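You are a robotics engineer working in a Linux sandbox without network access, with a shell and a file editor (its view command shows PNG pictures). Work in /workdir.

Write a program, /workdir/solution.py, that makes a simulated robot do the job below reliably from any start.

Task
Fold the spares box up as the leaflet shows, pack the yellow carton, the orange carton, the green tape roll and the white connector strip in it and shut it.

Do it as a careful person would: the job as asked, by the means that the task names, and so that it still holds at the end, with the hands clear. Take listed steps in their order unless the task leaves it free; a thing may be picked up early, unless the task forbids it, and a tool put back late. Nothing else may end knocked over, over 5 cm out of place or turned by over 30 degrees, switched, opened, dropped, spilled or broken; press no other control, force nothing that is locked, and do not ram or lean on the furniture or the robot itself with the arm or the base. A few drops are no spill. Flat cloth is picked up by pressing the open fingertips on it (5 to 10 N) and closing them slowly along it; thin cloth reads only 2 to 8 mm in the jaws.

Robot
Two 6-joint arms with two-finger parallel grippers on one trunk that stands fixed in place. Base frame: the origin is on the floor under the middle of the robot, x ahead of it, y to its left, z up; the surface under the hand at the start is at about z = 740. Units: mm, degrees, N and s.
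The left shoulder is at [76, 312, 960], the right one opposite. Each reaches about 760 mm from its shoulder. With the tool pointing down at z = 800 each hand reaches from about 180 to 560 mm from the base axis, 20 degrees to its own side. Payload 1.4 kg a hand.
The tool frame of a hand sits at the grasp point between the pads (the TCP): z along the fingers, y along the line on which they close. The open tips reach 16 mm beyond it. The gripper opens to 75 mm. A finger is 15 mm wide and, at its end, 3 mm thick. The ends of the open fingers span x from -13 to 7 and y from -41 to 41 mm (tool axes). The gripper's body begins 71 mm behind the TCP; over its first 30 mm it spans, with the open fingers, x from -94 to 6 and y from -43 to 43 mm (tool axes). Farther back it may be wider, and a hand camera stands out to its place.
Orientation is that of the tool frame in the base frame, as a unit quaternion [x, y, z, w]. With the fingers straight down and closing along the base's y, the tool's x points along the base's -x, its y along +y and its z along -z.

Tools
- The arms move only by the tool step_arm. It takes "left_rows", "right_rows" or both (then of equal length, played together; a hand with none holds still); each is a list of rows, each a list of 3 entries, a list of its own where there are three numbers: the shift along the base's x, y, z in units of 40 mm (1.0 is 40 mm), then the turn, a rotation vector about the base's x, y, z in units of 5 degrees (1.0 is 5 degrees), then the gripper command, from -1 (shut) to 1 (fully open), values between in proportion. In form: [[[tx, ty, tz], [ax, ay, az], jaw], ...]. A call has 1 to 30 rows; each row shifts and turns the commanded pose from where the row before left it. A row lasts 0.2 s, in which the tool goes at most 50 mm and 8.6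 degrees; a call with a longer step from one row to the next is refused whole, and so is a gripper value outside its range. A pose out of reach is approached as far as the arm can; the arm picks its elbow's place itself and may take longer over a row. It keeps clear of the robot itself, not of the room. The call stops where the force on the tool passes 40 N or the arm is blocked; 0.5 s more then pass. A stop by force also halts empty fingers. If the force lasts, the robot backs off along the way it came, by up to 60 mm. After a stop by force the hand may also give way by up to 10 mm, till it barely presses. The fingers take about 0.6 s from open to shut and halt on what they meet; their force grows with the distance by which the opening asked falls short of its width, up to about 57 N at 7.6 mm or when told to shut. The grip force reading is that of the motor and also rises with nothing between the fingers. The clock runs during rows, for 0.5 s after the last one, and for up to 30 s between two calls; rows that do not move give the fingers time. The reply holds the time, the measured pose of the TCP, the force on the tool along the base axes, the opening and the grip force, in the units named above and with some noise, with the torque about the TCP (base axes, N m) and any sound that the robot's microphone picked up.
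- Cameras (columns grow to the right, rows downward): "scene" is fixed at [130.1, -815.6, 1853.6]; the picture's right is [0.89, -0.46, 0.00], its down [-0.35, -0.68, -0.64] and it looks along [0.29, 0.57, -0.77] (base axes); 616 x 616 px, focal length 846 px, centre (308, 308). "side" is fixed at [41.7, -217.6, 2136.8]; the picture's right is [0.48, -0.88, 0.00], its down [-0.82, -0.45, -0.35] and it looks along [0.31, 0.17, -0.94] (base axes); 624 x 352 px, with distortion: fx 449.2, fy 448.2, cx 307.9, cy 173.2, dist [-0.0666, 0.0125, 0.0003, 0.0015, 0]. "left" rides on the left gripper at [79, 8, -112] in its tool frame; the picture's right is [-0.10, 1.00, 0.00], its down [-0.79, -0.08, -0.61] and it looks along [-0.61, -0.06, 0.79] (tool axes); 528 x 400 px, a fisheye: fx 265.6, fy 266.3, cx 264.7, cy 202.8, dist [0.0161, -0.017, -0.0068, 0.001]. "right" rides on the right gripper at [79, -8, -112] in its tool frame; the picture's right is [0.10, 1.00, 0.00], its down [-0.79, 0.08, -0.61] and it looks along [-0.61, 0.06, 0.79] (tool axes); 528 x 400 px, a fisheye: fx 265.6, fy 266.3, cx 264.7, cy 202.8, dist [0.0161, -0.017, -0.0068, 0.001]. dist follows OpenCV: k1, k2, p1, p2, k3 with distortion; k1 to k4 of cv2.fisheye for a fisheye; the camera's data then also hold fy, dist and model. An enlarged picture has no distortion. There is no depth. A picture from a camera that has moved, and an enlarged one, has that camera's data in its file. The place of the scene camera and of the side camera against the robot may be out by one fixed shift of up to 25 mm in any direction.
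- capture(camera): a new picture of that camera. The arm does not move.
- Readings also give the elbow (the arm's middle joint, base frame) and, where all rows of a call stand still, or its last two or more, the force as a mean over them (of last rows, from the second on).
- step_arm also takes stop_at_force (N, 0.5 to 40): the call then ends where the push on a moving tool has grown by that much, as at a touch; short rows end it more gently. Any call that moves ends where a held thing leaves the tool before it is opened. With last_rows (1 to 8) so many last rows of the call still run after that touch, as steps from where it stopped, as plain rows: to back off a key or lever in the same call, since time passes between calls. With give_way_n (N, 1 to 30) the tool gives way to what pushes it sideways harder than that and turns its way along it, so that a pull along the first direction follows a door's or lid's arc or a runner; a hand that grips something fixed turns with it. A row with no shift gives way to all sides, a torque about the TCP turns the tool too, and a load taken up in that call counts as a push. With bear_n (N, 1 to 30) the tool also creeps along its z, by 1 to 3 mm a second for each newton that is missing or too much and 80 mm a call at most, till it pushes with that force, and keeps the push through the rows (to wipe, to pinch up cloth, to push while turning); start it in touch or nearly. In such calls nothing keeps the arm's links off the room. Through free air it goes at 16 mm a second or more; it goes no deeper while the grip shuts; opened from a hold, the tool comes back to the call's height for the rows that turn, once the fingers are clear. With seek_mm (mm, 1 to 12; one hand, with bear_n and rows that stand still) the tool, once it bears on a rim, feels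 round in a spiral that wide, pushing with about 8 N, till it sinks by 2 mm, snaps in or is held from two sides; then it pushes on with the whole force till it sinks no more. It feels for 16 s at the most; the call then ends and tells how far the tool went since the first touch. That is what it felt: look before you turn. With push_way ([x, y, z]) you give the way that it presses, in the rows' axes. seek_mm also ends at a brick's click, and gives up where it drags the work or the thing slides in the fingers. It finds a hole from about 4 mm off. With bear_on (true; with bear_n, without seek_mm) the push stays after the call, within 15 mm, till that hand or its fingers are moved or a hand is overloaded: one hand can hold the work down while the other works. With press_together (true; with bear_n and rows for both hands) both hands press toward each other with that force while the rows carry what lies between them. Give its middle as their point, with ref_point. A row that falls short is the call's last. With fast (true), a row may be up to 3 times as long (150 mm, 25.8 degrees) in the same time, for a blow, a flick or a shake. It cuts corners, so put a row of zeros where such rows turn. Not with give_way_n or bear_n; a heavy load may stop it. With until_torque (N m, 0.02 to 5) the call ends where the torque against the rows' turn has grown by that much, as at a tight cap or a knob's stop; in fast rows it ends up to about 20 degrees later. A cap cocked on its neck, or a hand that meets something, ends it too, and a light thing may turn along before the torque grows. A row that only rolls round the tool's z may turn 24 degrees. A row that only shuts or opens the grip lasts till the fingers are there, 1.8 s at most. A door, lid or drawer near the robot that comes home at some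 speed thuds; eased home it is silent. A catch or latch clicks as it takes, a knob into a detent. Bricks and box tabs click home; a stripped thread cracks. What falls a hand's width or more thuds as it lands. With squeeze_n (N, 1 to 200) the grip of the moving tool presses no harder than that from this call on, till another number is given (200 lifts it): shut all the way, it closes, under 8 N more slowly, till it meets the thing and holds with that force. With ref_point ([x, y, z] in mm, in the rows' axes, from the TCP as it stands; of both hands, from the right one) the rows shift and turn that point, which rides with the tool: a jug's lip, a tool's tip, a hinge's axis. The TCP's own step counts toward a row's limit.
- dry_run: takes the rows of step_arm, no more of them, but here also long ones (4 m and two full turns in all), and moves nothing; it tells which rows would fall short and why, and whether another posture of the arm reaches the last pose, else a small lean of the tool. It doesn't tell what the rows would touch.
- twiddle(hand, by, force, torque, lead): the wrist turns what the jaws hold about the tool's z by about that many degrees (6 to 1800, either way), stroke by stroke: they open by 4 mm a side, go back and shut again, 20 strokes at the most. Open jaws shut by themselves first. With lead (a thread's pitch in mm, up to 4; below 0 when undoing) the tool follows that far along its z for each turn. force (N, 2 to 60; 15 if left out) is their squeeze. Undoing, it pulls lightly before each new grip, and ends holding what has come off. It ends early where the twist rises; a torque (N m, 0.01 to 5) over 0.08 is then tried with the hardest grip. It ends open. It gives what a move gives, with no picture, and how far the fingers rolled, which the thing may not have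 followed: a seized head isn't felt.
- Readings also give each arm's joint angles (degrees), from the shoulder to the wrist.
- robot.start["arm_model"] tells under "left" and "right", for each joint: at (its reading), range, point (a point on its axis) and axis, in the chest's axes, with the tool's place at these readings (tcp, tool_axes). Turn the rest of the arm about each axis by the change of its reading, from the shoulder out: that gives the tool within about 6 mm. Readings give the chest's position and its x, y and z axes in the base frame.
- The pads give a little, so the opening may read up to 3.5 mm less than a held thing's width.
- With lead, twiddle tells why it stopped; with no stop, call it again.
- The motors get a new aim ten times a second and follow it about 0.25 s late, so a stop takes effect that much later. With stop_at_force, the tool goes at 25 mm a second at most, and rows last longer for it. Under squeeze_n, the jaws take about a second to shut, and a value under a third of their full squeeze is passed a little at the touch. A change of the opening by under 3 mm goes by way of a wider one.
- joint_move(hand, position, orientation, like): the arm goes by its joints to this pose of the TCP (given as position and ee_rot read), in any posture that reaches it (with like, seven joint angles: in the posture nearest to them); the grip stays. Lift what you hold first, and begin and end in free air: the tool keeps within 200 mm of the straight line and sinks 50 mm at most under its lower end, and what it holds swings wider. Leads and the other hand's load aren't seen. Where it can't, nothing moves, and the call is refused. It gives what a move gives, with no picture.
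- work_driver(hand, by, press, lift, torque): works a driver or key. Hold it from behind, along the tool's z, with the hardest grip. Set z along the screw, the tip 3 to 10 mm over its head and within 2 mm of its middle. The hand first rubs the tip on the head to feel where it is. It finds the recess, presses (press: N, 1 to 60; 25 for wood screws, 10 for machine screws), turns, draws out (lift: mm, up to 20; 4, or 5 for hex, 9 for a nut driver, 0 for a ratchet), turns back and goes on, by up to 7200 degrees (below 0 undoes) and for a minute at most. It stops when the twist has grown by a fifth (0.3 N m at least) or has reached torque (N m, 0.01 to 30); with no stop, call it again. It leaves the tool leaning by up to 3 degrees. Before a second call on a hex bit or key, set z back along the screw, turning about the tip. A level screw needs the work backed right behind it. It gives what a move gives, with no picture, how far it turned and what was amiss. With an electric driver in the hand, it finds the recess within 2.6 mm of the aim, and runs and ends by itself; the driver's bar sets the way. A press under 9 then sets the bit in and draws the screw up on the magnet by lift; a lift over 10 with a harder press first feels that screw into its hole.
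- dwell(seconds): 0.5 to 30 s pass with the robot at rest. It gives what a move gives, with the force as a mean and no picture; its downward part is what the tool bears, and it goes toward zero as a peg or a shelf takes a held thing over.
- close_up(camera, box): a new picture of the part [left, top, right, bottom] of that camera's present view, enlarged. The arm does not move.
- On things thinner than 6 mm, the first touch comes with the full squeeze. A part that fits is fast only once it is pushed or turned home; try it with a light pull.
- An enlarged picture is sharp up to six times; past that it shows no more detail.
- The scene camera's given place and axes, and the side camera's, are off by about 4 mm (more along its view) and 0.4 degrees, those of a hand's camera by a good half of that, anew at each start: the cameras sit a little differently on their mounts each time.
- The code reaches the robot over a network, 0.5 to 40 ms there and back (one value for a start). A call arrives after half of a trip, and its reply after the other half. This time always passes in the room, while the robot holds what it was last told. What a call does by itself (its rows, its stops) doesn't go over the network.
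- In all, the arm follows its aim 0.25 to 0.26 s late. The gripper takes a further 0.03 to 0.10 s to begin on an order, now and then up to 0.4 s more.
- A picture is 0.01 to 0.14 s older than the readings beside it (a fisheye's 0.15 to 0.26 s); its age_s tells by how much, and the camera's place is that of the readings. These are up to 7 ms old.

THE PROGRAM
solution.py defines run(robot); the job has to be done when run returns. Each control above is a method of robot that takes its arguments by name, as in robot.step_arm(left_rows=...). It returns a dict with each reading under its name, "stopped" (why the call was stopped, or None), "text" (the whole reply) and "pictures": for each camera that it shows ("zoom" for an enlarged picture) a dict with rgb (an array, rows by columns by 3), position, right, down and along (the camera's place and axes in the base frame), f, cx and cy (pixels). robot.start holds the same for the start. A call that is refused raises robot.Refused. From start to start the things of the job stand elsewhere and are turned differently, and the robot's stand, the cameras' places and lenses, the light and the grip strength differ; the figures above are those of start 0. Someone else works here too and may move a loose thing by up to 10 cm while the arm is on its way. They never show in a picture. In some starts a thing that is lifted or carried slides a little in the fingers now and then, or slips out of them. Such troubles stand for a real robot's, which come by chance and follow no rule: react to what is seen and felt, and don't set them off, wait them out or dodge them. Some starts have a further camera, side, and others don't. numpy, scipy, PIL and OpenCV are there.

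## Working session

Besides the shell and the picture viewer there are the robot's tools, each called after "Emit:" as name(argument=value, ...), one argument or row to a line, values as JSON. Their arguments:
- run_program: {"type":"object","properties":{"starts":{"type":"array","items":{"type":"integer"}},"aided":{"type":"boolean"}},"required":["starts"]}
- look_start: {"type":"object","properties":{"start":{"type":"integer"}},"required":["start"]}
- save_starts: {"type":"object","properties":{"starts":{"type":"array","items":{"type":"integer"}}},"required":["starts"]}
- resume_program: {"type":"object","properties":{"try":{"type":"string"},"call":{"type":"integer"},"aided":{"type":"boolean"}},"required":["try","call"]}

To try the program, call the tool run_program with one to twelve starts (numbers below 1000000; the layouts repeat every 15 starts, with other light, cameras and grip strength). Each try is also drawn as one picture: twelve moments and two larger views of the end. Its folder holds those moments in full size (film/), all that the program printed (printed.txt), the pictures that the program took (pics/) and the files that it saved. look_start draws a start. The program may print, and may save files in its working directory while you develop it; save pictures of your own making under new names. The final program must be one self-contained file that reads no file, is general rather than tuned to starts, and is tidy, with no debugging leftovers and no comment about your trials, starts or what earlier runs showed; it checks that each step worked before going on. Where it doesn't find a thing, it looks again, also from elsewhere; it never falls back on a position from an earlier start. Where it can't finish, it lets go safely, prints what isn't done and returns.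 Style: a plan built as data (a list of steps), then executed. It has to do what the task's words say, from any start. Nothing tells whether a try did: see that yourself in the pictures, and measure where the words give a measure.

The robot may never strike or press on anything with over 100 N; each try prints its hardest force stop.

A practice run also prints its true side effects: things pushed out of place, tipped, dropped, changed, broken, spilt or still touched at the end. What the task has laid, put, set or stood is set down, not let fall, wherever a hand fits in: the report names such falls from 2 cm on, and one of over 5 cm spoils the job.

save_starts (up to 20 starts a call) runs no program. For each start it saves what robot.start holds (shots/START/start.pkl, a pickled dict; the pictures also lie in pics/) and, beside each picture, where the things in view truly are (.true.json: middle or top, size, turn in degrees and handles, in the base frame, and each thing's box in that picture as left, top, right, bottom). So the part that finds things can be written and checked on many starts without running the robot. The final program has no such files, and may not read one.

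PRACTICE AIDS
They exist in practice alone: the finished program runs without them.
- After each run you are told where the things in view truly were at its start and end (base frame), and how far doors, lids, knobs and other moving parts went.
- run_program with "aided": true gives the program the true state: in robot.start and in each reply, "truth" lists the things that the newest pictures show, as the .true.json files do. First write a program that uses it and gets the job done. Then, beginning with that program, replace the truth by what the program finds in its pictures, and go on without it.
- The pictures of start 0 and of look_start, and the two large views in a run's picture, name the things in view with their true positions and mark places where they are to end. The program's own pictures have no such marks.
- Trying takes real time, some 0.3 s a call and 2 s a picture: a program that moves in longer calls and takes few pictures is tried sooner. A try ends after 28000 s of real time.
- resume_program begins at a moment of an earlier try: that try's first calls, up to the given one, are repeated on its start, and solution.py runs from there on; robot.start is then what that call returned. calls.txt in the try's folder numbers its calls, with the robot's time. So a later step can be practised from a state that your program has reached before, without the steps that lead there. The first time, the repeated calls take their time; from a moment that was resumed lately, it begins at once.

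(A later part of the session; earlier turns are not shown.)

```bash
cd /workdir && ls && ls src dev && wc -l src/*.py dev/*.py && cat solution.py
```

```text
dev
pics
runs
shots
solution.py
src
start0
dev:
D.pkl
__pycache__
a.png
build.py
col.py
ex.py
exp_fold.py
exp_p1.py
exp_pinch.py
g.py
id.py
id2.py
kin.py
kin0.py
main.py
mock.py
mot.py
ov.png
ov.py
p
rect.py
sheet.py
t.py
t2.py
top.py
vis.py
wrap.py

src:
10_base.py
20_arm.py
30_blank.py
40_vision.py
50_motion.py
60_cell.py
    72 src/10_base.py
    98 src/20_arm.py
   111 src/30_blank.py
   266 src/40_vision.py
   153 src/50_motion.py
    62 src/60_cell.py
     5 dev/build.py
    26 dev/col.py
    91 dev/ex.py
    24 dev/exp_fold.py
    35 dev/exp_p1.py
    32 dev/exp_pinch.py
    15 dev/g.py
    26 dev/id.py
    15 dev/id2.py
    35 dev/kin.py
    15 dev/kin0.py
   760 dev/main.py
    23 dev/mock.py
   159 dev/mot.py
    17 dev/ov.py
    25 dev/rect.py
    11 dev/sheet.py
    14 dev/t.py
    26 dev/t2.py
    21 dev/top.py
    82 dev/vis.py
    60 dev/wrap.py
  2279 total
import sys
sys.path.insert(0,'/workdir/dev')
from ex import *
def run(robot):
  c=begin(robot); B=c.belief
  try:
    init(c)
    for n in ('left side','right side','inner wall','left lid wing','right lid wing','lid flap'):
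      L=LEN[n.split()[-1]]
      m,h,fc=max((feas(h,[S.pose(L,0,6,75,37),S.pose(L,14,6,75,37),S.pose(0,2,-25,L,-L/2),S.pose(-8,30,-20,60,-30)]),h,fc) for h in SIDE for fc in (1,-1) for S in [Site(B.place,n,fc)])
      if m>4:
        c.arms[OTHER[h]].park(); p1b(c,h,n,fc,25)
  finally: end()
```

```bash
cd /workdir && cat src/10_base.py src/20_arm.py src/30_blank.py
```

```text
"""Fold the spares box, pack the four spares in it and shut it.

Lengths are in mm, angles in degrees, forces in N, all in the robot's base frame
unless a docstring says otherwise.
"""
import itertools
import math
from collections import namedtuple

import cv2
import numpy as np
from scipy import ndimage
from scipy.spatial.distance import cdist


class Failed(Exception):
    """A step cannot be carried out from the present state."""


# ---------------------------------------------------------------- geometry

TABLE = 740.0
UP = np.array([0.0, 0.0, 1.0])
DOWN = np.diag([-1.0, 1.0, -1.0])
RAD = math.pi / 180


def sin(angle):
    return math.sin(angle * RAD)


def cos(angle):
    return math.cos(angle * RAD)


def atan(y, x):
    return math.atan2(y, x) / RAD


def wrap(angle):
    return (angle + 180) % 360 - 180


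def rx(angle):
    c, s = cos(angle), sin(angle)
    return np.array([[1, 0, 0], [0, c, -s], [0, s, c]])


def ry(angle):
    c, s = cos(angle), sin(angle)
    return np.array([[c, 0, s], [0, 1, 0], [-s, 0, c]])


def rz(angle):
    c, s = cos(angle), sin(angle)
    return np.array([[c, -s, 0], [s, c, 0], [0, 0, 1]])


def turn(vector):
    """Rotation matrix of a rotation vector."""
    return cv2.Rodrigues(np.asarray(vector, float) * RAD)[0]


def rotvec(matrix):
    """Rotation vector of a rotation matrix."""
    return cv2.Rodrigues(matrix)[0].ravel() / RAD


def length(vector):
    return float(np.linalg.norm(vector))


# ---------------------------------------------------------------- arm model

SIDE = {'left': 1, 'right': -1}
OTHER = {'left': 'right', 'right': 'left'}
JOINT_LOW = np.array([-148.0, -88, 2, -88, 2, -118])
JOINT_HIGH = np.array([173.0, 118, 175, 88, 178, 118])
JOINT_FRICTION = np.array([0.4, 1.5, 0.95, 1.1, 1.05, 1.0])  # as lag behind the aim
JOINT_STIFFNESS = np.array([80.0, 80, 80, 10, 10, 10]) * RAD  # N m per degree
TIP = np.array([0.0, 0.0, 16.0])  # the fingertips in the tool frame
WRIST_TO_TIP = np.array([44.0, 0.0, 182.3])
UPPER_ARM, FOREARM = 264.0, 252.24
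JAW_OPEN = 75.0

Chain = namedtuple('Chain', 'tip rot points axes wrist')


def forward(hand, q):
    """Fingertip pose, with a point on each joint's axis and that axis."""
    s = SIDE[hand]
    root = np.array([60.0, 300 * s, 960])
    swing = rz(-s * q[0])
    shoulder = root + 20 * swing[:, 0]
    elbow = shoulder + swing @ ry(q[1]) @ [0, 0, UPPER_ARM]
    pitch = elbow + swing @ ry(q[1] + q[2] - 90) @ [245, 0, 60]
    wrist = swing @ ry(q[1] + q[2] + q[3] - 180)
    centre = pitch - 74 * wrist[:, 2]
    rot = wrist @ rx(s * (q[4] - 90)) @ rz(s * q[5]) @ DOWN
    points = np.array([root, shoulder, elbow, pitch, centre, centre])
    axes = np.array([-s * UP, *[swing[:, 1]] * 3, s * wrist[:, 0], -s * rot[:, 2]])
    return Chain(centre + rot @ WRIST_TO_TIP, rot, points, axes, wrist)


def inverse(hand, tip, rot):
    """Joint angles for a fingertip pose, and their least distance from any limit."""
    s = SIDE[hand]
    x, y, z = tip - rot @ WRIST_TO_TIP - (60, 300 * s, 960)
    azimuth = atan(y, x)
    m = rz(-azimuth) @ rot @ DOWN
    pitch = atan(m[0, 2], m[2, 2])
    lean = atan(-m[1, 2], math.hypot(m[1, 0], m[1, 1]))
    out = math.hypot(x, y) - 20 + 74 * sin(pitch)
    z += 74 * cos(pitch)
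    bend = (out * out + z * z - UPPER_ARM ** 2 - FOREARM ** 2) / (2 * UPPER_ARM * FOREARM)
    bend = math.acos(min(1.0, max(-1.0, bend))) / RAD
    q2 = atan(out, z) - atan(FOREARM * sin(bend), UPPER_ARM + FOREARM * cos(bend))
    q3 = bend + 13.76
    q = np.array([-s * azimuth, q2, q3, pitch - q2 - q3 + 180, 90 + s * lean,
                  s * atan(m[1, 0], m[1, 1])])
    stretch = UPPER_ARM + FOREARM - math.hypot(out, z)
    return q, min(stretch, (q - JOINT_LOW).min(), (JOINT_HIGH - q).min())


def joint_torques(chain, point, force):
    """Torque (N m) about each joint of a force that acts at a point of the hand."""
    return (np.cross(point - chain.points, force) * chain.axes).sum(1) / 1000


def _row_of_balls(start, end, radius, count):
    return [[*p, radius] for p in np.linspace(start, end, count)]


FINGER_BALLS = np.array(_row_of_balls((1, 2, -6), (1, 12, -78), 6, 5)
                        + _row_of_balls((-8, 2, -6), (-86, 12, -78), 6, 7))
HAND_BALLS = np.array(
    [[x, y, -96, 13] for x in (-82, -57, -31, -6) for y in (-31, 0, 31)]
    + _row_of_balls((-44, 0, -125), (-44, 0, -200), 31, 4)
    + _row_of_balls((0, 0, -140), (60, 0, -140), 9, 3) + [[88, 0, -139, 26]])
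WRIST_BALLS = np.array([[65, 0, 0, 46], [25, 0, 50, 44], [0, 0, 74, 44]], float)


def hand_balls(tip, rot, gap):
    """Balls (x, y, z, radius) that fill the gripper and its camera."""
    finger = FINGER_BALLS + (0, gap / 2, 0, 0)
    balls = np.vstack([finger, finger * (1, -1, 1, 1), HAND_BALLS])
    balls[:, :3] = balls[:, :3] @ rot.T + tip
    return balls


def arm_balls(hand, q, gap):
    """Balls that fill the gripper, the wrist and the forearm."""
    chain = forward(hand, q)
    wrist = WRIST_BALLS.copy()
    wrist[:, :3] = wrist[:, :3] @ chain.wrist.T + chain.points[4]
    return np.vstack([hand_balls(chain.tip, chain.rot, gap), wrist,
                      _row_of_balls(chain.points[3], chain.points[2], 40, 6)])


def clearance(first, second):
    return (cdist(first[:, :3], second[:, :3]) - first[:, 3:] - second[:, 3]).min()


def shelf_clearance(balls):
    """Distance from the shelf on which the arms stand."""
    ahead = np.maximum(balls[:, 0] - 172, 0)
    above = np.maximum(abs(balls[:, 2] - 845) - 30, 0)
    return (np.hypot(ahead, above) - balls[:, 3]).min()


# ---------------------------------------------------------------- the blank
# Box frame: the origin lies on the table under the middle of the base, u runs across the
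# box, v from the front wall to the lid. A place is (x, y, direction of u).

CARD = 2.8
Panel = namedtuple('Panel', 'parent crease outward outline')


def _mirrored(outline):
    return [(-u, v) for u, v in reversed(outline)]


def _build_panels():
    panels = {}
    for name, parent, crease, outward, half in (
            ('base', None, 0, 1, [(86.5, -81.5), (86.5, 81.5)]),
            ('front wall', 'base', -81.5, -1, [(87.2, -130), (87.2, -81.5)]),
            ('wall top', 'front wall', -130, -1, [(83.7, -137), (83.7, -130)]),
            ('inner wall', 'wall top', -137, -1,
             [(29.8, -182.3), (32.5, -185.3), (62, -185.3), (64.8, -182.3), (80.3, -182.3),
              (83.5, -137)]),
            ('back wall', 'base', 81.5, 1, [(86.5, 81.5), (86.5, 129.7)]),
            ('lid', 'back wall', 129.7, 1, [(82.7, 129.7), (82.7, 283)]),
            ('lid flap', 'lid', 283, 1, [(77, 283), (66, 322)])):
        panels[name] = Panel(parent, (0, crease), (0, outward), np.array(half + _mirrored(half)))
    for side, s in (('right ', 1), ('left ', -1)):
        for name, parent, (u, v), (du, dv), outline in (
                ('side', 'base', (86.5, 0), (1, 0),
                 [(86.5, -78.5), (134.5, -78.5), (134.5, 78.5), (86.5, 78.5)]),
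                ('front ear', side + 'side', (111, -78.3), (0, -1),
                 [(89.3, -78.3), (89.3, -138), (122.3, -138), (132.2, -118.5), (132.2, -78.3)]),
                ('back ear', side + 'side', (111, 78.3), (0, 1),
                 [(89.7, 78.3), (132.6, 78.3), (132.6, 114.5), (122.5, 133.5), (89.7, 133.5)]),
                ('lid wing', 'lid', (81.5, 215), (1, 0),
                 [(81.5, 136), (90, 138), (96.5, 142.5), (102.5, 149), (111, 161), (122, 180),
                  (122, 262), (81.5, 276)])):
            panels[side + name] = Panel(parent, (s * u, v), (s * du, dv),
                                        np.array(outline if s > 0 else _mirrored(outline)))
    return panels


def _half_planes(outline):
    """Rows (a, b, c) with a u + b v + c <= 0 inside the outline's hull."""
    hull = cv2.convexHull(outline.astype('f4'))[:, 0].astype(float)
    step = np.roll(hull, -1, 0) - hull
    normal = step[:, ::-1] * (1, -1) / np.linalg.norm(step, axis=1)[:, None]
    return np.c_[normal, -(normal * hull).sum(1)]


def _cut_edges(spacing=5):
    """Points on the cut edges: panel number, u, v and the edge's direction."""
    slot = [(29.3, -77.5), (29.3, -73), (65.5, -73), (65.5, -77.5)]
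    rows = []
    for number, (name, panel) in enumerate(PANELS.items()):
        others = [p.outline.astype('f4') for p in PANELS.values() if p is not panel]
        slots = [np.array(slot), np.array(_mirrored(slot))] if name == 'base' else []
        for outline in [panel.outline] + slots:
            for start, end in zip(outline, np.roll(outline, -1, 0)):
                way = (end - start) / length(end - start)
                count = int(length(end - start) / spacing)
                for i in range(count):
                    point = start + (end - start) * (i + 0.5) / count
                    beside = (point[0] + way[1] / 2, point[1] - way[0] / 2)
                    if all(cv2.pointPolygonTest(other, beside, False) < 0 for other in others):
                        rows.append([number, *point, *way])
    return np.array(rows)


def _hangs_on(name, ancestor):
    return name is not None and (name == ancestor or _hangs_on(PANELS[name].parent, ancestor))


PANELS = _build_panels()
NUMBER = {name: number for number, name in enumerate(PANELS)}
CARRIED = np.array([[_hangs_on(name, by) for by in PANELS] for name in PANELS])
BOUNDS = [_half_planes(panel.outline) for panel in PANELS.values()]
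EDGES = _cut_edges()
EDGE_PANEL = EDGES[:, 0].astype(int)


def crease_axis(panel):
    return np.array([panel.outward[1], -panel.outward[0], 0.0])


def panel_frames(place, angles, lift=(0, 0, 0)):
    """For each panel the rotation and shift that take its flat (u, v, 0) into the room."""
    rots = [turn([lift[1], lift[2], 0]) @ rz(place[2])]
    shifts = [np.array([place[0], place[1], TABLE + CARD / 2 + lift[0]])]
    for panel, angle in list(zip(PANELS.values(), angles))[1:]:
        rot, shift = rots[NUMBER[panel.parent]], shifts[NUMBER[panel.parent]]
        fold = turn(crease_axis(panel) * angle)
        crease = np.array([*panel.crease, 0.0])
        rots.append(rot @ fold)
        shifts.append(shift + rot @ (crease - fold @ crease))
    return np.array(rots), np.array(shifts)


def cast_rays(frames, eye, points, owner):
    """For each point whether another panel hides it, and whether one lies behind it."""
    hidden = np.zeros(len(points), bool)
    backed = np.zeros(len(points), bool)
    for number, (rot, shift, bounds) in enumerate(zip(*frames, BOUNDS)):
        start, rays = (eye - shift) @ rot, (points - eye) @ rot
        part = -start[2] / (rays[:, 2] + 1e-9)
        hits = start[:2] + rays[:, :2] * part[:, None]
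        met = ((hits @ bounds[:, :2].T + bounds[:, 2]).max(1) < 1) & (owner != number)
        hidden |= met & (part > 0) & (part < 0.995)
        backed |= met & (part >= 0.995)
    return hidden, backed
```

```bash
cd /workdir && cat src/40_vision.py
```

```text
# ---------------------------------------------------------------- pictures

class View:
    """A hand camera's picture with the colour maps that the fits work on."""

    def __init__(self, picture, hand, motors, way):
        self.hand, self.motors, self.way = hand, motors.copy(), way.copy()
        self.focal = np.array([picture['f'], picture['fy']])
        self.centre = np.array([picture['cx'], picture['cy']])
        self.lens = np.array([*picture['dist'][::-1], 1.0])
        chain = forward(hand, motors)
        axes = np.array([picture['right'], picture['down'], picture['along']], float).T
        self.mount = chain.rot.T @ axes, chain.rot.T @ (picture['position'] - chain.tip)
        self.rot, self.eye = axes, np.array(picture['position'], float)

        rgb = picture['rgb'].astype('f4')
        red, green, blue = cv2.split(cv2.GaussianBlur(rgb, (0, 0), 0.7) + 2)
        self.light = green
        self.warm, self.blue = np.log(red / green), np.log(blue / green)
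        self.card = (abs(self.warm - 0.23) < 0.14) & (abs(self.blue + 0.38) < 0.19)
        self.mat = (abs(self.warm + 0.2) < 0.13) & (abs(self.blue + 0.2) < 0.13)
        self.brown = 2.5 * red - 1.5 * green
        grey = (abs(self.warm - 0.02) < 0.09) & (self.blue > -0.16) | (green < 14)
        grey = cv2.morphologyEx(grey.astype('u1'), cv2.MORPH_OPEN, np.ones((7, 7), 'u1'))
        self.clear = cv2.dilate(grey, np.ones((9, 9), 'u1')) == 0

    def project(self, points):
        x, y, z = np.moveaxis((points - self.eye) @ self.rot, -1, 0)
        across = np.hypot(x, y) + 1e-9
        angle = np.minimum(np.arctan2(across, z), 1.5)
        scale = angle * np.polyval(self.lens, angle * angle) / across
        return np.stack([x * scale, y * scale], -1) * self.focal + self.centre

    @staticmethod
    def sample(image, pixels):
        pixels = pixels.astype('f4')
        return cv2.remap(image.astype('f4'), pixels[..., 0], pixels[..., 1], cv2.INTER_LINEAR)

    def edge_strength(self, pixels, normals, reach):
        """How much each half-pixel step along each normal looks like the end of a card face."""
        steps = np.arange(-reach - 3, reach + 3.1, 0.5)
        line = pixels[:, None] + normals[:, None] * steps[:, None]
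        brown, card, clear = (self.sample(m, line) for m in (self.brown, self.card, self.clear))
        drop = (brown[:, 4:-8] - brown[:, 8:-4]) / (abs(brown[:, 1:-11]) + 25)
        return np.maximum(drop, 0) * card[:, 1:-11] * (clear[:, 12:] > 0.99)


Outline = namedtuple('Outline', 'panel points pixels normals')


class Belief:
    """Kalman estimate of the blank's place and folds and of the errors of both arms."""

    PLACE, LIFT, ANGLES = slice(0, 3), slice(3, 6), slice(6, 6 + len(PANELS))
    # Rows: joint zero, passing joint error, joint play, sag per N m, camera mount.
    ARM_MEAN = [[0] * 6, [0] * 6, [0.17, 0.12, 0.03, 0.5, 0.45, 0.95],
                [0, 0, 0, 0.9, 0.2, 0.1], [0, 0, 1, 0, 0, 0]]
    ARM_SPREAD = [[0.8, 1.5, 1.5, 2, 2, 2.5], [0.1, 0.15, 0.15, 0.35, 0.35, 0.4],
                  [0.06, 0.06, 0.04, 0.2, 0.15, 0.25], [0.01, 0.08, 0.12, 0.4, 0.3, 0.2],
                  [1.5, 1.5, 2.5, 0.3, 0.3, 0.3]]
    FIRST = {'left': ANGLES.stop, 'right': ANGLES.stop + 30}

    def __init__(self):
        mean, spread = np.ravel(self.ARM_MEAN), np.ravel(self.ARM_SPREAD)
        self.x = np.r_[np.zeros(self.ANGLES.stop), mean, mean]
        self.cov = np.diag(np.r_[15, 15, 4, 0.2, 0.1, 0.1, [0.3] * len(PANELS), spread, spread] ** 2)
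        self.seen_at = {hand: np.zeros(6) for hand in SIDE}

    @property
    def place(self):
        return self.x[self.PLACE].copy()

    @property
    def angles(self):
        return self.x[self.ANGLES].copy()

    def angle(self, name):
        return self.x[self.ANGLES][NUMBER[name]]

    def doubt(self, name):
        return math.sqrt(np.diag(self.cov)[self.ANGLES][NUMBER[name]])

    def frames(self):
        return panel_frames(self.place, self.angles, self.x[self.LIFT])

    def _reset(self, index, value, spread):
        self.x[index] = value
        self.cov[index, :] = self.cov[:, index] = 0
        self.cov[index, index] = spread ** 2

    def expect_place(self, place, spread):
        for index, scale in enumerate((1, 1, 0.35)):
            self._reset(index, place[index], spread * scale)
        for index, small in zip(range(3, 6), (0.3, 0.2, 0.2)):
            self._reset(index, 0, small)

    def expect_angle(self, name, angle, spread):
        self._reset(self.ANGLES.start + NUMBER[name], angle, spread)

    def _arm(self, hand):
        return self.x[self.FIRST[hand]:][:30].reshape(5, 6)

    @staticmethod
    def _weight(chain):
        return joint_torques(chain, chain.tip + chain.rot @ (-35, 0, -146), -10 * UP)

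    def joint_error(self, hand, chain, way):
        """True joint angles less the motors' readings."""
        zero, passing, play, sag, _ = self._arm(hand)
        return zero + passing - play * way + sag * self._weight(chain)

    def aim(self, view):
        """Give the view its true camera pose."""
        error = self.joint_error(view.hand, forward(view.hand, view.motors), view.way)
        chain = forward(view.hand, view.motors + error)
        mount = self._arm(view.hand)[4]
        view.rot = chain.rot @ turn(mount[3:]) @ view.mount[0]
        view.eye = chain.tip + chain.rot @ (view.mount[1] + mount[:3])
        return chain

    def forget_posture(self, view):
        """The passing joint errors fade as the arm moves on."""
        keep = math.exp(-abs(view.motors - self.seen_at[view.hand]).max() / 25 - 0.05)
        self.seen_at[view.hand] = view.motors
        index = self.FIRST[view.hand] + np.arange(6, 12)
        self.x[index] *= keep
        self.cov[index, :] *= keep
        self.cov[:, index] *= keep
        self.cov[index, index] += (1 - keep ** 2) * np.square(self.ARM_SPREAD[1])

    def outline(self, view):
        """The edge points that should show as the end of a bright card face."""
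        rots, shifts = frames = self.frames()
        rot = rots[EDGE_PANEL]
        points = np.einsum('nij,nj->ni', rot[:, :, :2], EDGES[:, 1:3]) + shifts[EDGE_PANEL]
        along = np.einsum('nij,nj->ni', rot[:, :, :2], EDGES[:, 3:5])
        outward = np.cross(along, rot[:, :, 2])
        face = rot[:, :, 2] * np.sign(((view.eye - points) * rot[:, :, 2]).sum(1))[:, None]
        points = points + face * CARD / 2
        pixels, ahead, beyond, behind = view.project(
            np.array([points, points + along, points + outward, points - face * CARD]))
        normals = (ahead - pixels)[:, ::-1] * (1, -1)
        normals /= np.linalg.norm(normals, axis=1)[:, None] + 1e-9
        breadth = ((beyond - pixels) * normals).sum(1)
        normals *= np.sign(breadth)[:, None]
        cut = ((behind - pixels) * normals).sum(1)
        hidden, backed = cast_rays(frames, view.eye, points - outward, EDGE_PANEL)
        shown = (~hidden & (~backed | (cut > 0.8)) & (abs(breadth) > 0.12)
                 & (view.sample(view.clear, pixels[None])[0] > 0.5))
        return Outline(EDGE_PANEL[shown], points[shown], pixels[shown], normals[shown])

    def _slopes(self, view, chain, outline):
        """How far each outline point moves along its normal for a unit of each unknown."""
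        moved = view.project(outline.points + 0.1 * np.eye(3)[:, None])
        pull = ((moved - outline.pixels) * outline.normals).sum(2).T / 0.1

        def about(axes, points):
            axes = np.asarray(axes) * RAD
            return np.cross(outline.points, pull) @ axes.T + pull @ np.cross(points, axes).T

        rots, shifts = self.frames()
        slopes = np.zeros((len(pull), len(self.x)))
        slopes[:, [0, 1, 3]] = pull
        slopes[:, [4, 5, 2]] = about(np.eye(3), shifts[0])
        axes = [rot @ crease_axis(panel) for rot, panel in zip(rots, PANELS.values())]
        creases = shifts + [rot[:, :2] @ panel.crease for rot, panel in zip(rots, PANELS.values())]
        slopes[:, self.ANGLES] = about(axes, creases) * CARRIED[outline.panel]
        slopes[:, self.ANGLES.start] = 0
        joints = about(chain.axes, chain.points)
        first = self.FIRST[view.hand]
        slopes[:, first:first + 30] = -np.hstack(
            [joints, joints, -joints * view.way, joints * self._weight(chain),
             pull @ chain.rot, about(chain.rot.T, view.eye)])
        return slopes

    def _search(self, view, prior, reach=45):
        """Move to the best of many random guesses, so that the fit starts near the truth."""
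        chain, outline = self.aim(view), self.outline(view)
        if len(outline.panel) < 20:
            return
        root = np.linalg.cholesky(self.cov)
        left, size, right = np.linalg.svd(self._slopes(view, chain, outline) @ root, False)
        modes = max(1, int((size > 0.8 * math.sqrt(len(left))).sum()))
        shapes, right = (left * size)[:, :modes], right[:modes]
        start = right @ np.linalg.solve(root, self.x - prior)
        strength = np.minimum(view.edge_strength(outline.pixels, outline.normals, reach) / 0.2, 1)
        random, rows = np.random.default_rng(0), np.arange(len(left))
        best = np.zeros((1, modes))
        for scatter, blur in ((1.3, 13), (0.6, 9), (0.3, 7), (0.15, 5), (0.07, 3)):
            near = ndimage.uniform_filter1d(ndimage.maximum_filter1d(strength ** 2, blur), blur)
            guesses = best[random.integers(len(best), size=1200)]
            guesses = np.vstack([best, guesses + scatter * random.normal(size=guesses.shape)])
            columns = np.clip(np.rint(2 * (guesses @ shapes.T + reach)), 0, 4 * reach).astype(int)
            score = near[rows, columns].sum(1) - 0.7 * ((guesses + start) ** 2).sum(1)
            best = guesses[np.argsort(-score)[:25]]
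        self.x = self.x + root @ right.T @ best[0]

    def _refine(self, view, prior):
        """Fit to the nearest edges; gives the information matrix after the picture."""
        known = total = np.linalg.inv(self.cov)
        for reach in (8, 5, 3, 2):
            chain, outline = self.aim(view), self.outline(view)
            if len(outline.panel) < 20:
                break
            strength = view.edge_strength(outline.pixels, outline.normals, reach)
            steps, rows = np.arange(-reach, reach + 0.1, 0.5), np.arange(len(strength))
            peak = (strength * np.exp(-0.5 * (steps / reach) ** 2))[:, 1:-1].argmax(1) + 1
            before, top, after = (strength[rows, peak + k] for k in (-1, 0, 1))
            offset = steps[peak] + np.clip((after - before) / (2 * top - before - after + 1e-6), -1, 1) / 4
            slopes, offset = self._slopes(view, chain, outline)[top > 0.08], offset[top > 0.08]
            change = np.zeros(len(self.x))
            for scale in np.geomspace(reach, max(0.8, reach / 4), 5):
                weight = (1 + ((offset - slopes @ change) / scale) ** 2) ** -2 / (2 * max(scale, 1)) ** 2
                total = known + slopes.T * weight @ slopes
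                change = np.linalg.solve(total, slopes.T * weight @ offset - known @ (self.x - prior))
            self.x = self.x + change
        return total

    def support(self, view):
        """For each panel, how many of its edge points are found, and how many should be."""
        self.aim(view)
        outline = self.outline(view)
        if not len(outline.panel):
            return np.zeros((2, len(PANELS)))
        found = view.edge_strength(outline.pixels, outline.normals, 1).max(1) > 0.09
        return np.array([np.bincount(outline.panel, w, len(PANELS)) for w in (found, None)])

    def _score(self, view):
        found, due = self.support(view).sum(1)
        return found - 0.35 * due

    def _scan(self, view, prior, name):
        """Try a doubtful fold at all the angles that it may have."""
        index = self.ANGLES.start + NUMBER[name]
        spread, scores = self.doubt(name), {}
        for angle in prior[index] + np.arange(-2.5 * spread, 2.5 * spread, 1.5):
            self.x[index] = angle
            scores[angle] = self._score(view) - 0.5 * ((angle - prior[index]) / spread) ** 2
        self.x[index] = max(scores, key=scores.get)

    def update(self, view):
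        """Take a picture in. Gives False, and changes nothing, if the blank doesn't match."""
        self.forget_posture(view)
        prior, fits = self.x.copy(), []
        doubtful = [name for name in PANELS if self.doubt(name) > 6]
        for stage in ('search', 'search', 'scan')[:3 if doubtful else 2]:
            if stage == 'search':
                self._search(view, prior)
            else:
                for name in doubtful:
                    self._scan(view, prior, name)
            information = self._refine(view, prior)
            fits.append((self._score(view), self.x.copy(), information))
            _, best, information = max(fits, key=lambda fit: fit[0])
            self.x = best.copy()
        found, due = self.support(view).sum(1)
        matched = found >= 30 and found >= 0.5 * due
        if matched:
            cov = np.linalg.inv(information)
            self.cov = (cov + cov.T) / 2
        else:
            self.x = prior
        self.aim(view)
        return matched
```

```bash
cd /workdir && cat src/50_motion.py src/60_cell.py
```

```text
# ---------------------------------------------------------------- moving the arms

# A true fingertip pose with the jaws' gap, the force to press with, and where along the
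# closing line that force acts.
Pose = namedtuple('Pose', 'tip rot gap force lever', defaults=(np.zeros(3), 0.0))


def between(first, second, part):
    rot = turn(rotvec(second.rot @ first.rot.T) * part) @ first.rot
    return Pose(*(a + (b - a) * part for a, b in zip(first, second)))._replace(rot=rot)


def raised(hand, pose, height):
    """The pose at least so high over the table, leaning out as far as the arm needs."""
    tip = np.array([*pose.tip[:2], max(pose.tip[2], TABLE + height)])
    axis = rz(atan(tip[1] - 300 * SIDE[hand], tip[0] - 60))[:, 1]
    for lean in sorted(range(-60, 41, 4), key=abs):
        rot = turn(axis * lean) @ pose.rot
        q, margin = inverse(hand, tip, rot)
        if margin > 5 and shelf_clearance(arm_balls(hand, q, pose.gap)) > 8:
            return Pose(tip, rot, pose.gap)
    raise Failed(f'the {hand} hand cannot rise over {tip.round()}')


class Arm:
    """Drives one soft arm along true poses, making up for its errors and its friction."""

    def __init__(self, cell, hand, reply):
        self.cell, self.hand = cell, hand
        self.way = np.zeros(6)
        self.read(reply)
        self.restart(self.gap)

    def read(self, reply):
        rounded = np.delete(reply[f'{self.hand}_joint angles'], 2)
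        rot = forward(self.hand, rounded).rot
        self.motors = inverse(self.hand, reply[f'{self.hand}_position'] + rot @ TIP, rot)[0]
        self.gap = reply[f'{self.hand}_finger_gap']

    def restart(self, gap):
        """After a stop the robot aims at the pose that it has got to."""
        self.aim, self.last_turn = self.motors.copy(), self.motors.copy()
        self.trim = np.zeros(6)
        self.goal = self.pose()._replace(gap=gap)

    def joints(self):
        chain = forward(self.hand, self.motors)
        return self.motors + self.cell.belief.joint_error(self.hand, chain, self.way)

    def pose(self):
        return Pose(*forward(self.hand, self.joints())[:2], self.gap)

    def balls(self):
        return arm_balls(self.hand, self.joints(), self.gap)

    def _aim_for(self, pose):
        """Motor aim that brings the hand to the pose, coming from the pose before."""
        q, margin = inverse(self.hand, pose.tip, pose.rot)
        if margin < -1:
            raise Failed(f'{pose.tip.round()} is out of the {self.hand} hand\'s reach')
        chain, error = forward(self.hand, q), self.cell.belief.joint_error
        step = q - error(self.hand, chain, 0) - self.last_turn
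        step[abs(step) < 0.12] = 0
        self.trim *= np.exp(-abs(step) / 3) * (step * self.way >= 0)
        self.way = np.where(step != 0, np.sign(step), self.way)
        self.last_turn += step
        load = joint_torques(chain, pose.tip + pose.rot[:, 1] * pose.lever, pose.force)
        return (q - error(self.hand, chain, self.way) + self.way * JOINT_FRICTION + self.trim
                + load / JOINT_STIFFNESS)

    def _play(self, aims, options):
        """Send (motor aim, gap) pairs as rows. Gives False if the robot stopped."""
        rows, reached, before = [], [], self.aim
        for aim, gap in aims + aims[-1:]:
            aim = np.clip(aim, np.maximum(JOINT_LOW + 0.5, [-999, -999, 18, -999, -999, -999]),
                          JOINT_HIGH - 0.5)
            start, end = forward(self.hand, before), forward(self.hand, aim)
            count = 1 + int(max(length(end.tip - start.tip) / 44,
                                length(rotvec(end.rot @ start.rot.T)) / 8))
            for q in np.linspace(before, aim, count + 1)[1:]:
                end = forward(self.hand, q)
                shift = end.tip - start.tip - (end.rot - start.rot) @ TIP
                rows.append([(shift / 40).tolist(), (rotvec(end.rot @ start.rot.T) / 5).tolist(),
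                             float(np.clip(2 * gap / JAW_OPEN - 1, -1, 1))])
                reached.append((q, gap))
                start = end
            before = aim
        for first in range(0, len(rows), 30):
            self.aim, gap = reached[first:first + 30][-1]
            reply = self.cell.call('step_arm', **{f'{self.hand}_rows': rows[first:first + 30]},
                                   **options)
            if reply['stopped']:
                self.restart(0 if gap == 0 else self.gap)
                return False
        return True

    def move(self, *poses, speed=120, spin=30, **options):
        """Go through the poses on straight lines. Gives False if the robot stopped."""
        aims, start = [], self.goal
        for pose in poses:
            seconds = max(length(pose.tip - start.tip) / speed,
                          length(rotvec(pose.rot @ start.rot.T)) / spin,
                          length(pose.force - start.force) / 25)
            count = max(1, math.ceil(seconds / 0.2))
            for i in range(count):
                step = between(start, pose, (i + 1) / count)
                aims.append((self._aim_for(step), step.gap))
            start = pose
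        self.goal = start
        return self._play(aims, options)

    def settle(self, tolerance=1.2):
        """Creep onto the goal in free air."""
        for _ in range(3):
            if length(self.pose().tip - self.goal.tip) < tolerance:
                return
            miss = inverse(self.hand, self.goal.tip, self.goal.rot)[0] - self.joints()
            miss[abs(miss) < (0.08, 0.08, 0.1, 0.15, 0.2, 0.5)] = 0
            aim, way = self.aim, self.way
            self._aim_for(self.goal)
            self.way = np.where(miss != 0, np.sign(miss), way)
            self.trim = np.zeros(6)
            plain = self._aim_for(self.goal)
            self.trim = np.where(self.way == way, aim + miss - plain, -0.15 * self.way * JOINT_FRICTION)
            self._play([(plain + self.trim, self.goal.gap)] * 2, {})

    def route(self, pose, height):
        """Poses that lead over everything on the table to the given one."""
        start, end = raised(self.hand, self.goal, height), raised(self.hand, pose, height)
        for stops in ([start, end], [start, self.rest_pose(), end]):
            path, clear = [start], True
            for first, second in zip(stops, stops[1:]):
                q0, q1 = (inverse(self.hand, p.tip, p.rot)[0] for p in (first, second))
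                for q in np.linspace(q0, q1, 2 + int(abs(q1 - q0).max() / 6))[1:]:
                    path.append(raised(self.hand, Pose(*forward(self.hand, q)[:2], pose.gap), height))
                    clear = clear and self.cell.room_for(self.hand, path[-1])
            if clear:
                return path + [pose]
        raise Failed(f'no clear way for the {self.hand} hand')

    def travel(self, pose, height=0):
        path = self.route(pose, max(height, self.cell.safe_height()))
        if not self.move(*path, speed=200, spin=38):
            raise Failed(f'the {self.hand} hand was stopped on its way')

    def rest_pose(self):
        return Pose(np.array([300.0, 340 * SIDE[self.hand], 950]), DOWN, self.goal.gap)

    def park(self):
        if length(self.goal.tip - self.rest_pose().tip) > 5:
            self.travel(self.rest_pose())


# ---------------------------------------------------------------- the workplace

class Cell:
    """The robot with all that it knows of the table."""

    def __init__(self, robot):
        self.robot = robot
        self.belief = Belief()
        self.arms = {hand: Arm(self, hand, robot.start) for hand in SIDE}

    def call(self, name, **arguments):
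        reply = getattr(self.robot, name)(**arguments)
        if 'left_position' in reply:
            for arm in self.arms.values():
                arm.read(reply)
        return reply

    def picture(self, hand):
        picture = self.call('capture', camera=hand)['pictures'][hand]
        return View(picture, hand, self.arms[hand].motors, self.arms[hand].way)

    def look(self, hand):
        return self.belief.update(self.picture(hand))

    def safe_height(self):
        rots, shifts = self.belief.frames()
        top = max((panel.outline @ rot[2, :2]).max() + shift[2]
                  for panel, rot, shift in zip(PANELS.values(), rots, shifts))
        return max(top - TABLE, 20) + 50

    def room_for(self, hand, pose):
        balls = arm_balls(hand, inverse(hand, pose.tip, pose.rot)[0], pose.gap)
        return shelf_clearance(balls) > 3 and clearance(balls, self.arms[OTHER[hand]].balls()) > 10


class Site:
    """Frame on the table under a crease: x outward across it, y along it, z up."""

    def __init__(self, place, name, facing, along=0):
        panel = PANELS[name]
        self.axes = rz(place[2] + atan(*panel.outward[::-1]))
        self.origin = (np.array([place[0], place[1], TABLE]) + rz(place[2]) @ [*panel.crease, 0]
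                       + self.axes[:, 1] * along)
        self.facing = facing

    def pose(self, out, up, tilt, gap, shift=0, press=0, at=0):
        """The hand with its jaws across the crease and its top leaning outward by tilt.

        The point (out, up) lies on the line of the fingertips, shift outward of their middle;
        the hand presses down on the point of that line that lies at outward of their middle.
        """
        rot = self.axes @ ry(tilt) @ rz(-90 * self.facing) @ DOWN
        tip = self.origin + self.axes @ [out, 0, up] - rot[:, 1] * self.facing * shift
        return Pose(tip, rot, gap, -press * UP, at * self.facing)

    def locate(self, pose, shift=0):
        """The (out, up, tilt) of a pose."""
        across = pose.rot[:, 1] * self.facing
        out, _, up = (pose.tip + across * shift - self.origin) @ self.axes
        return out, up, atan(-across[2], across @ self.axes[:, 0])
```

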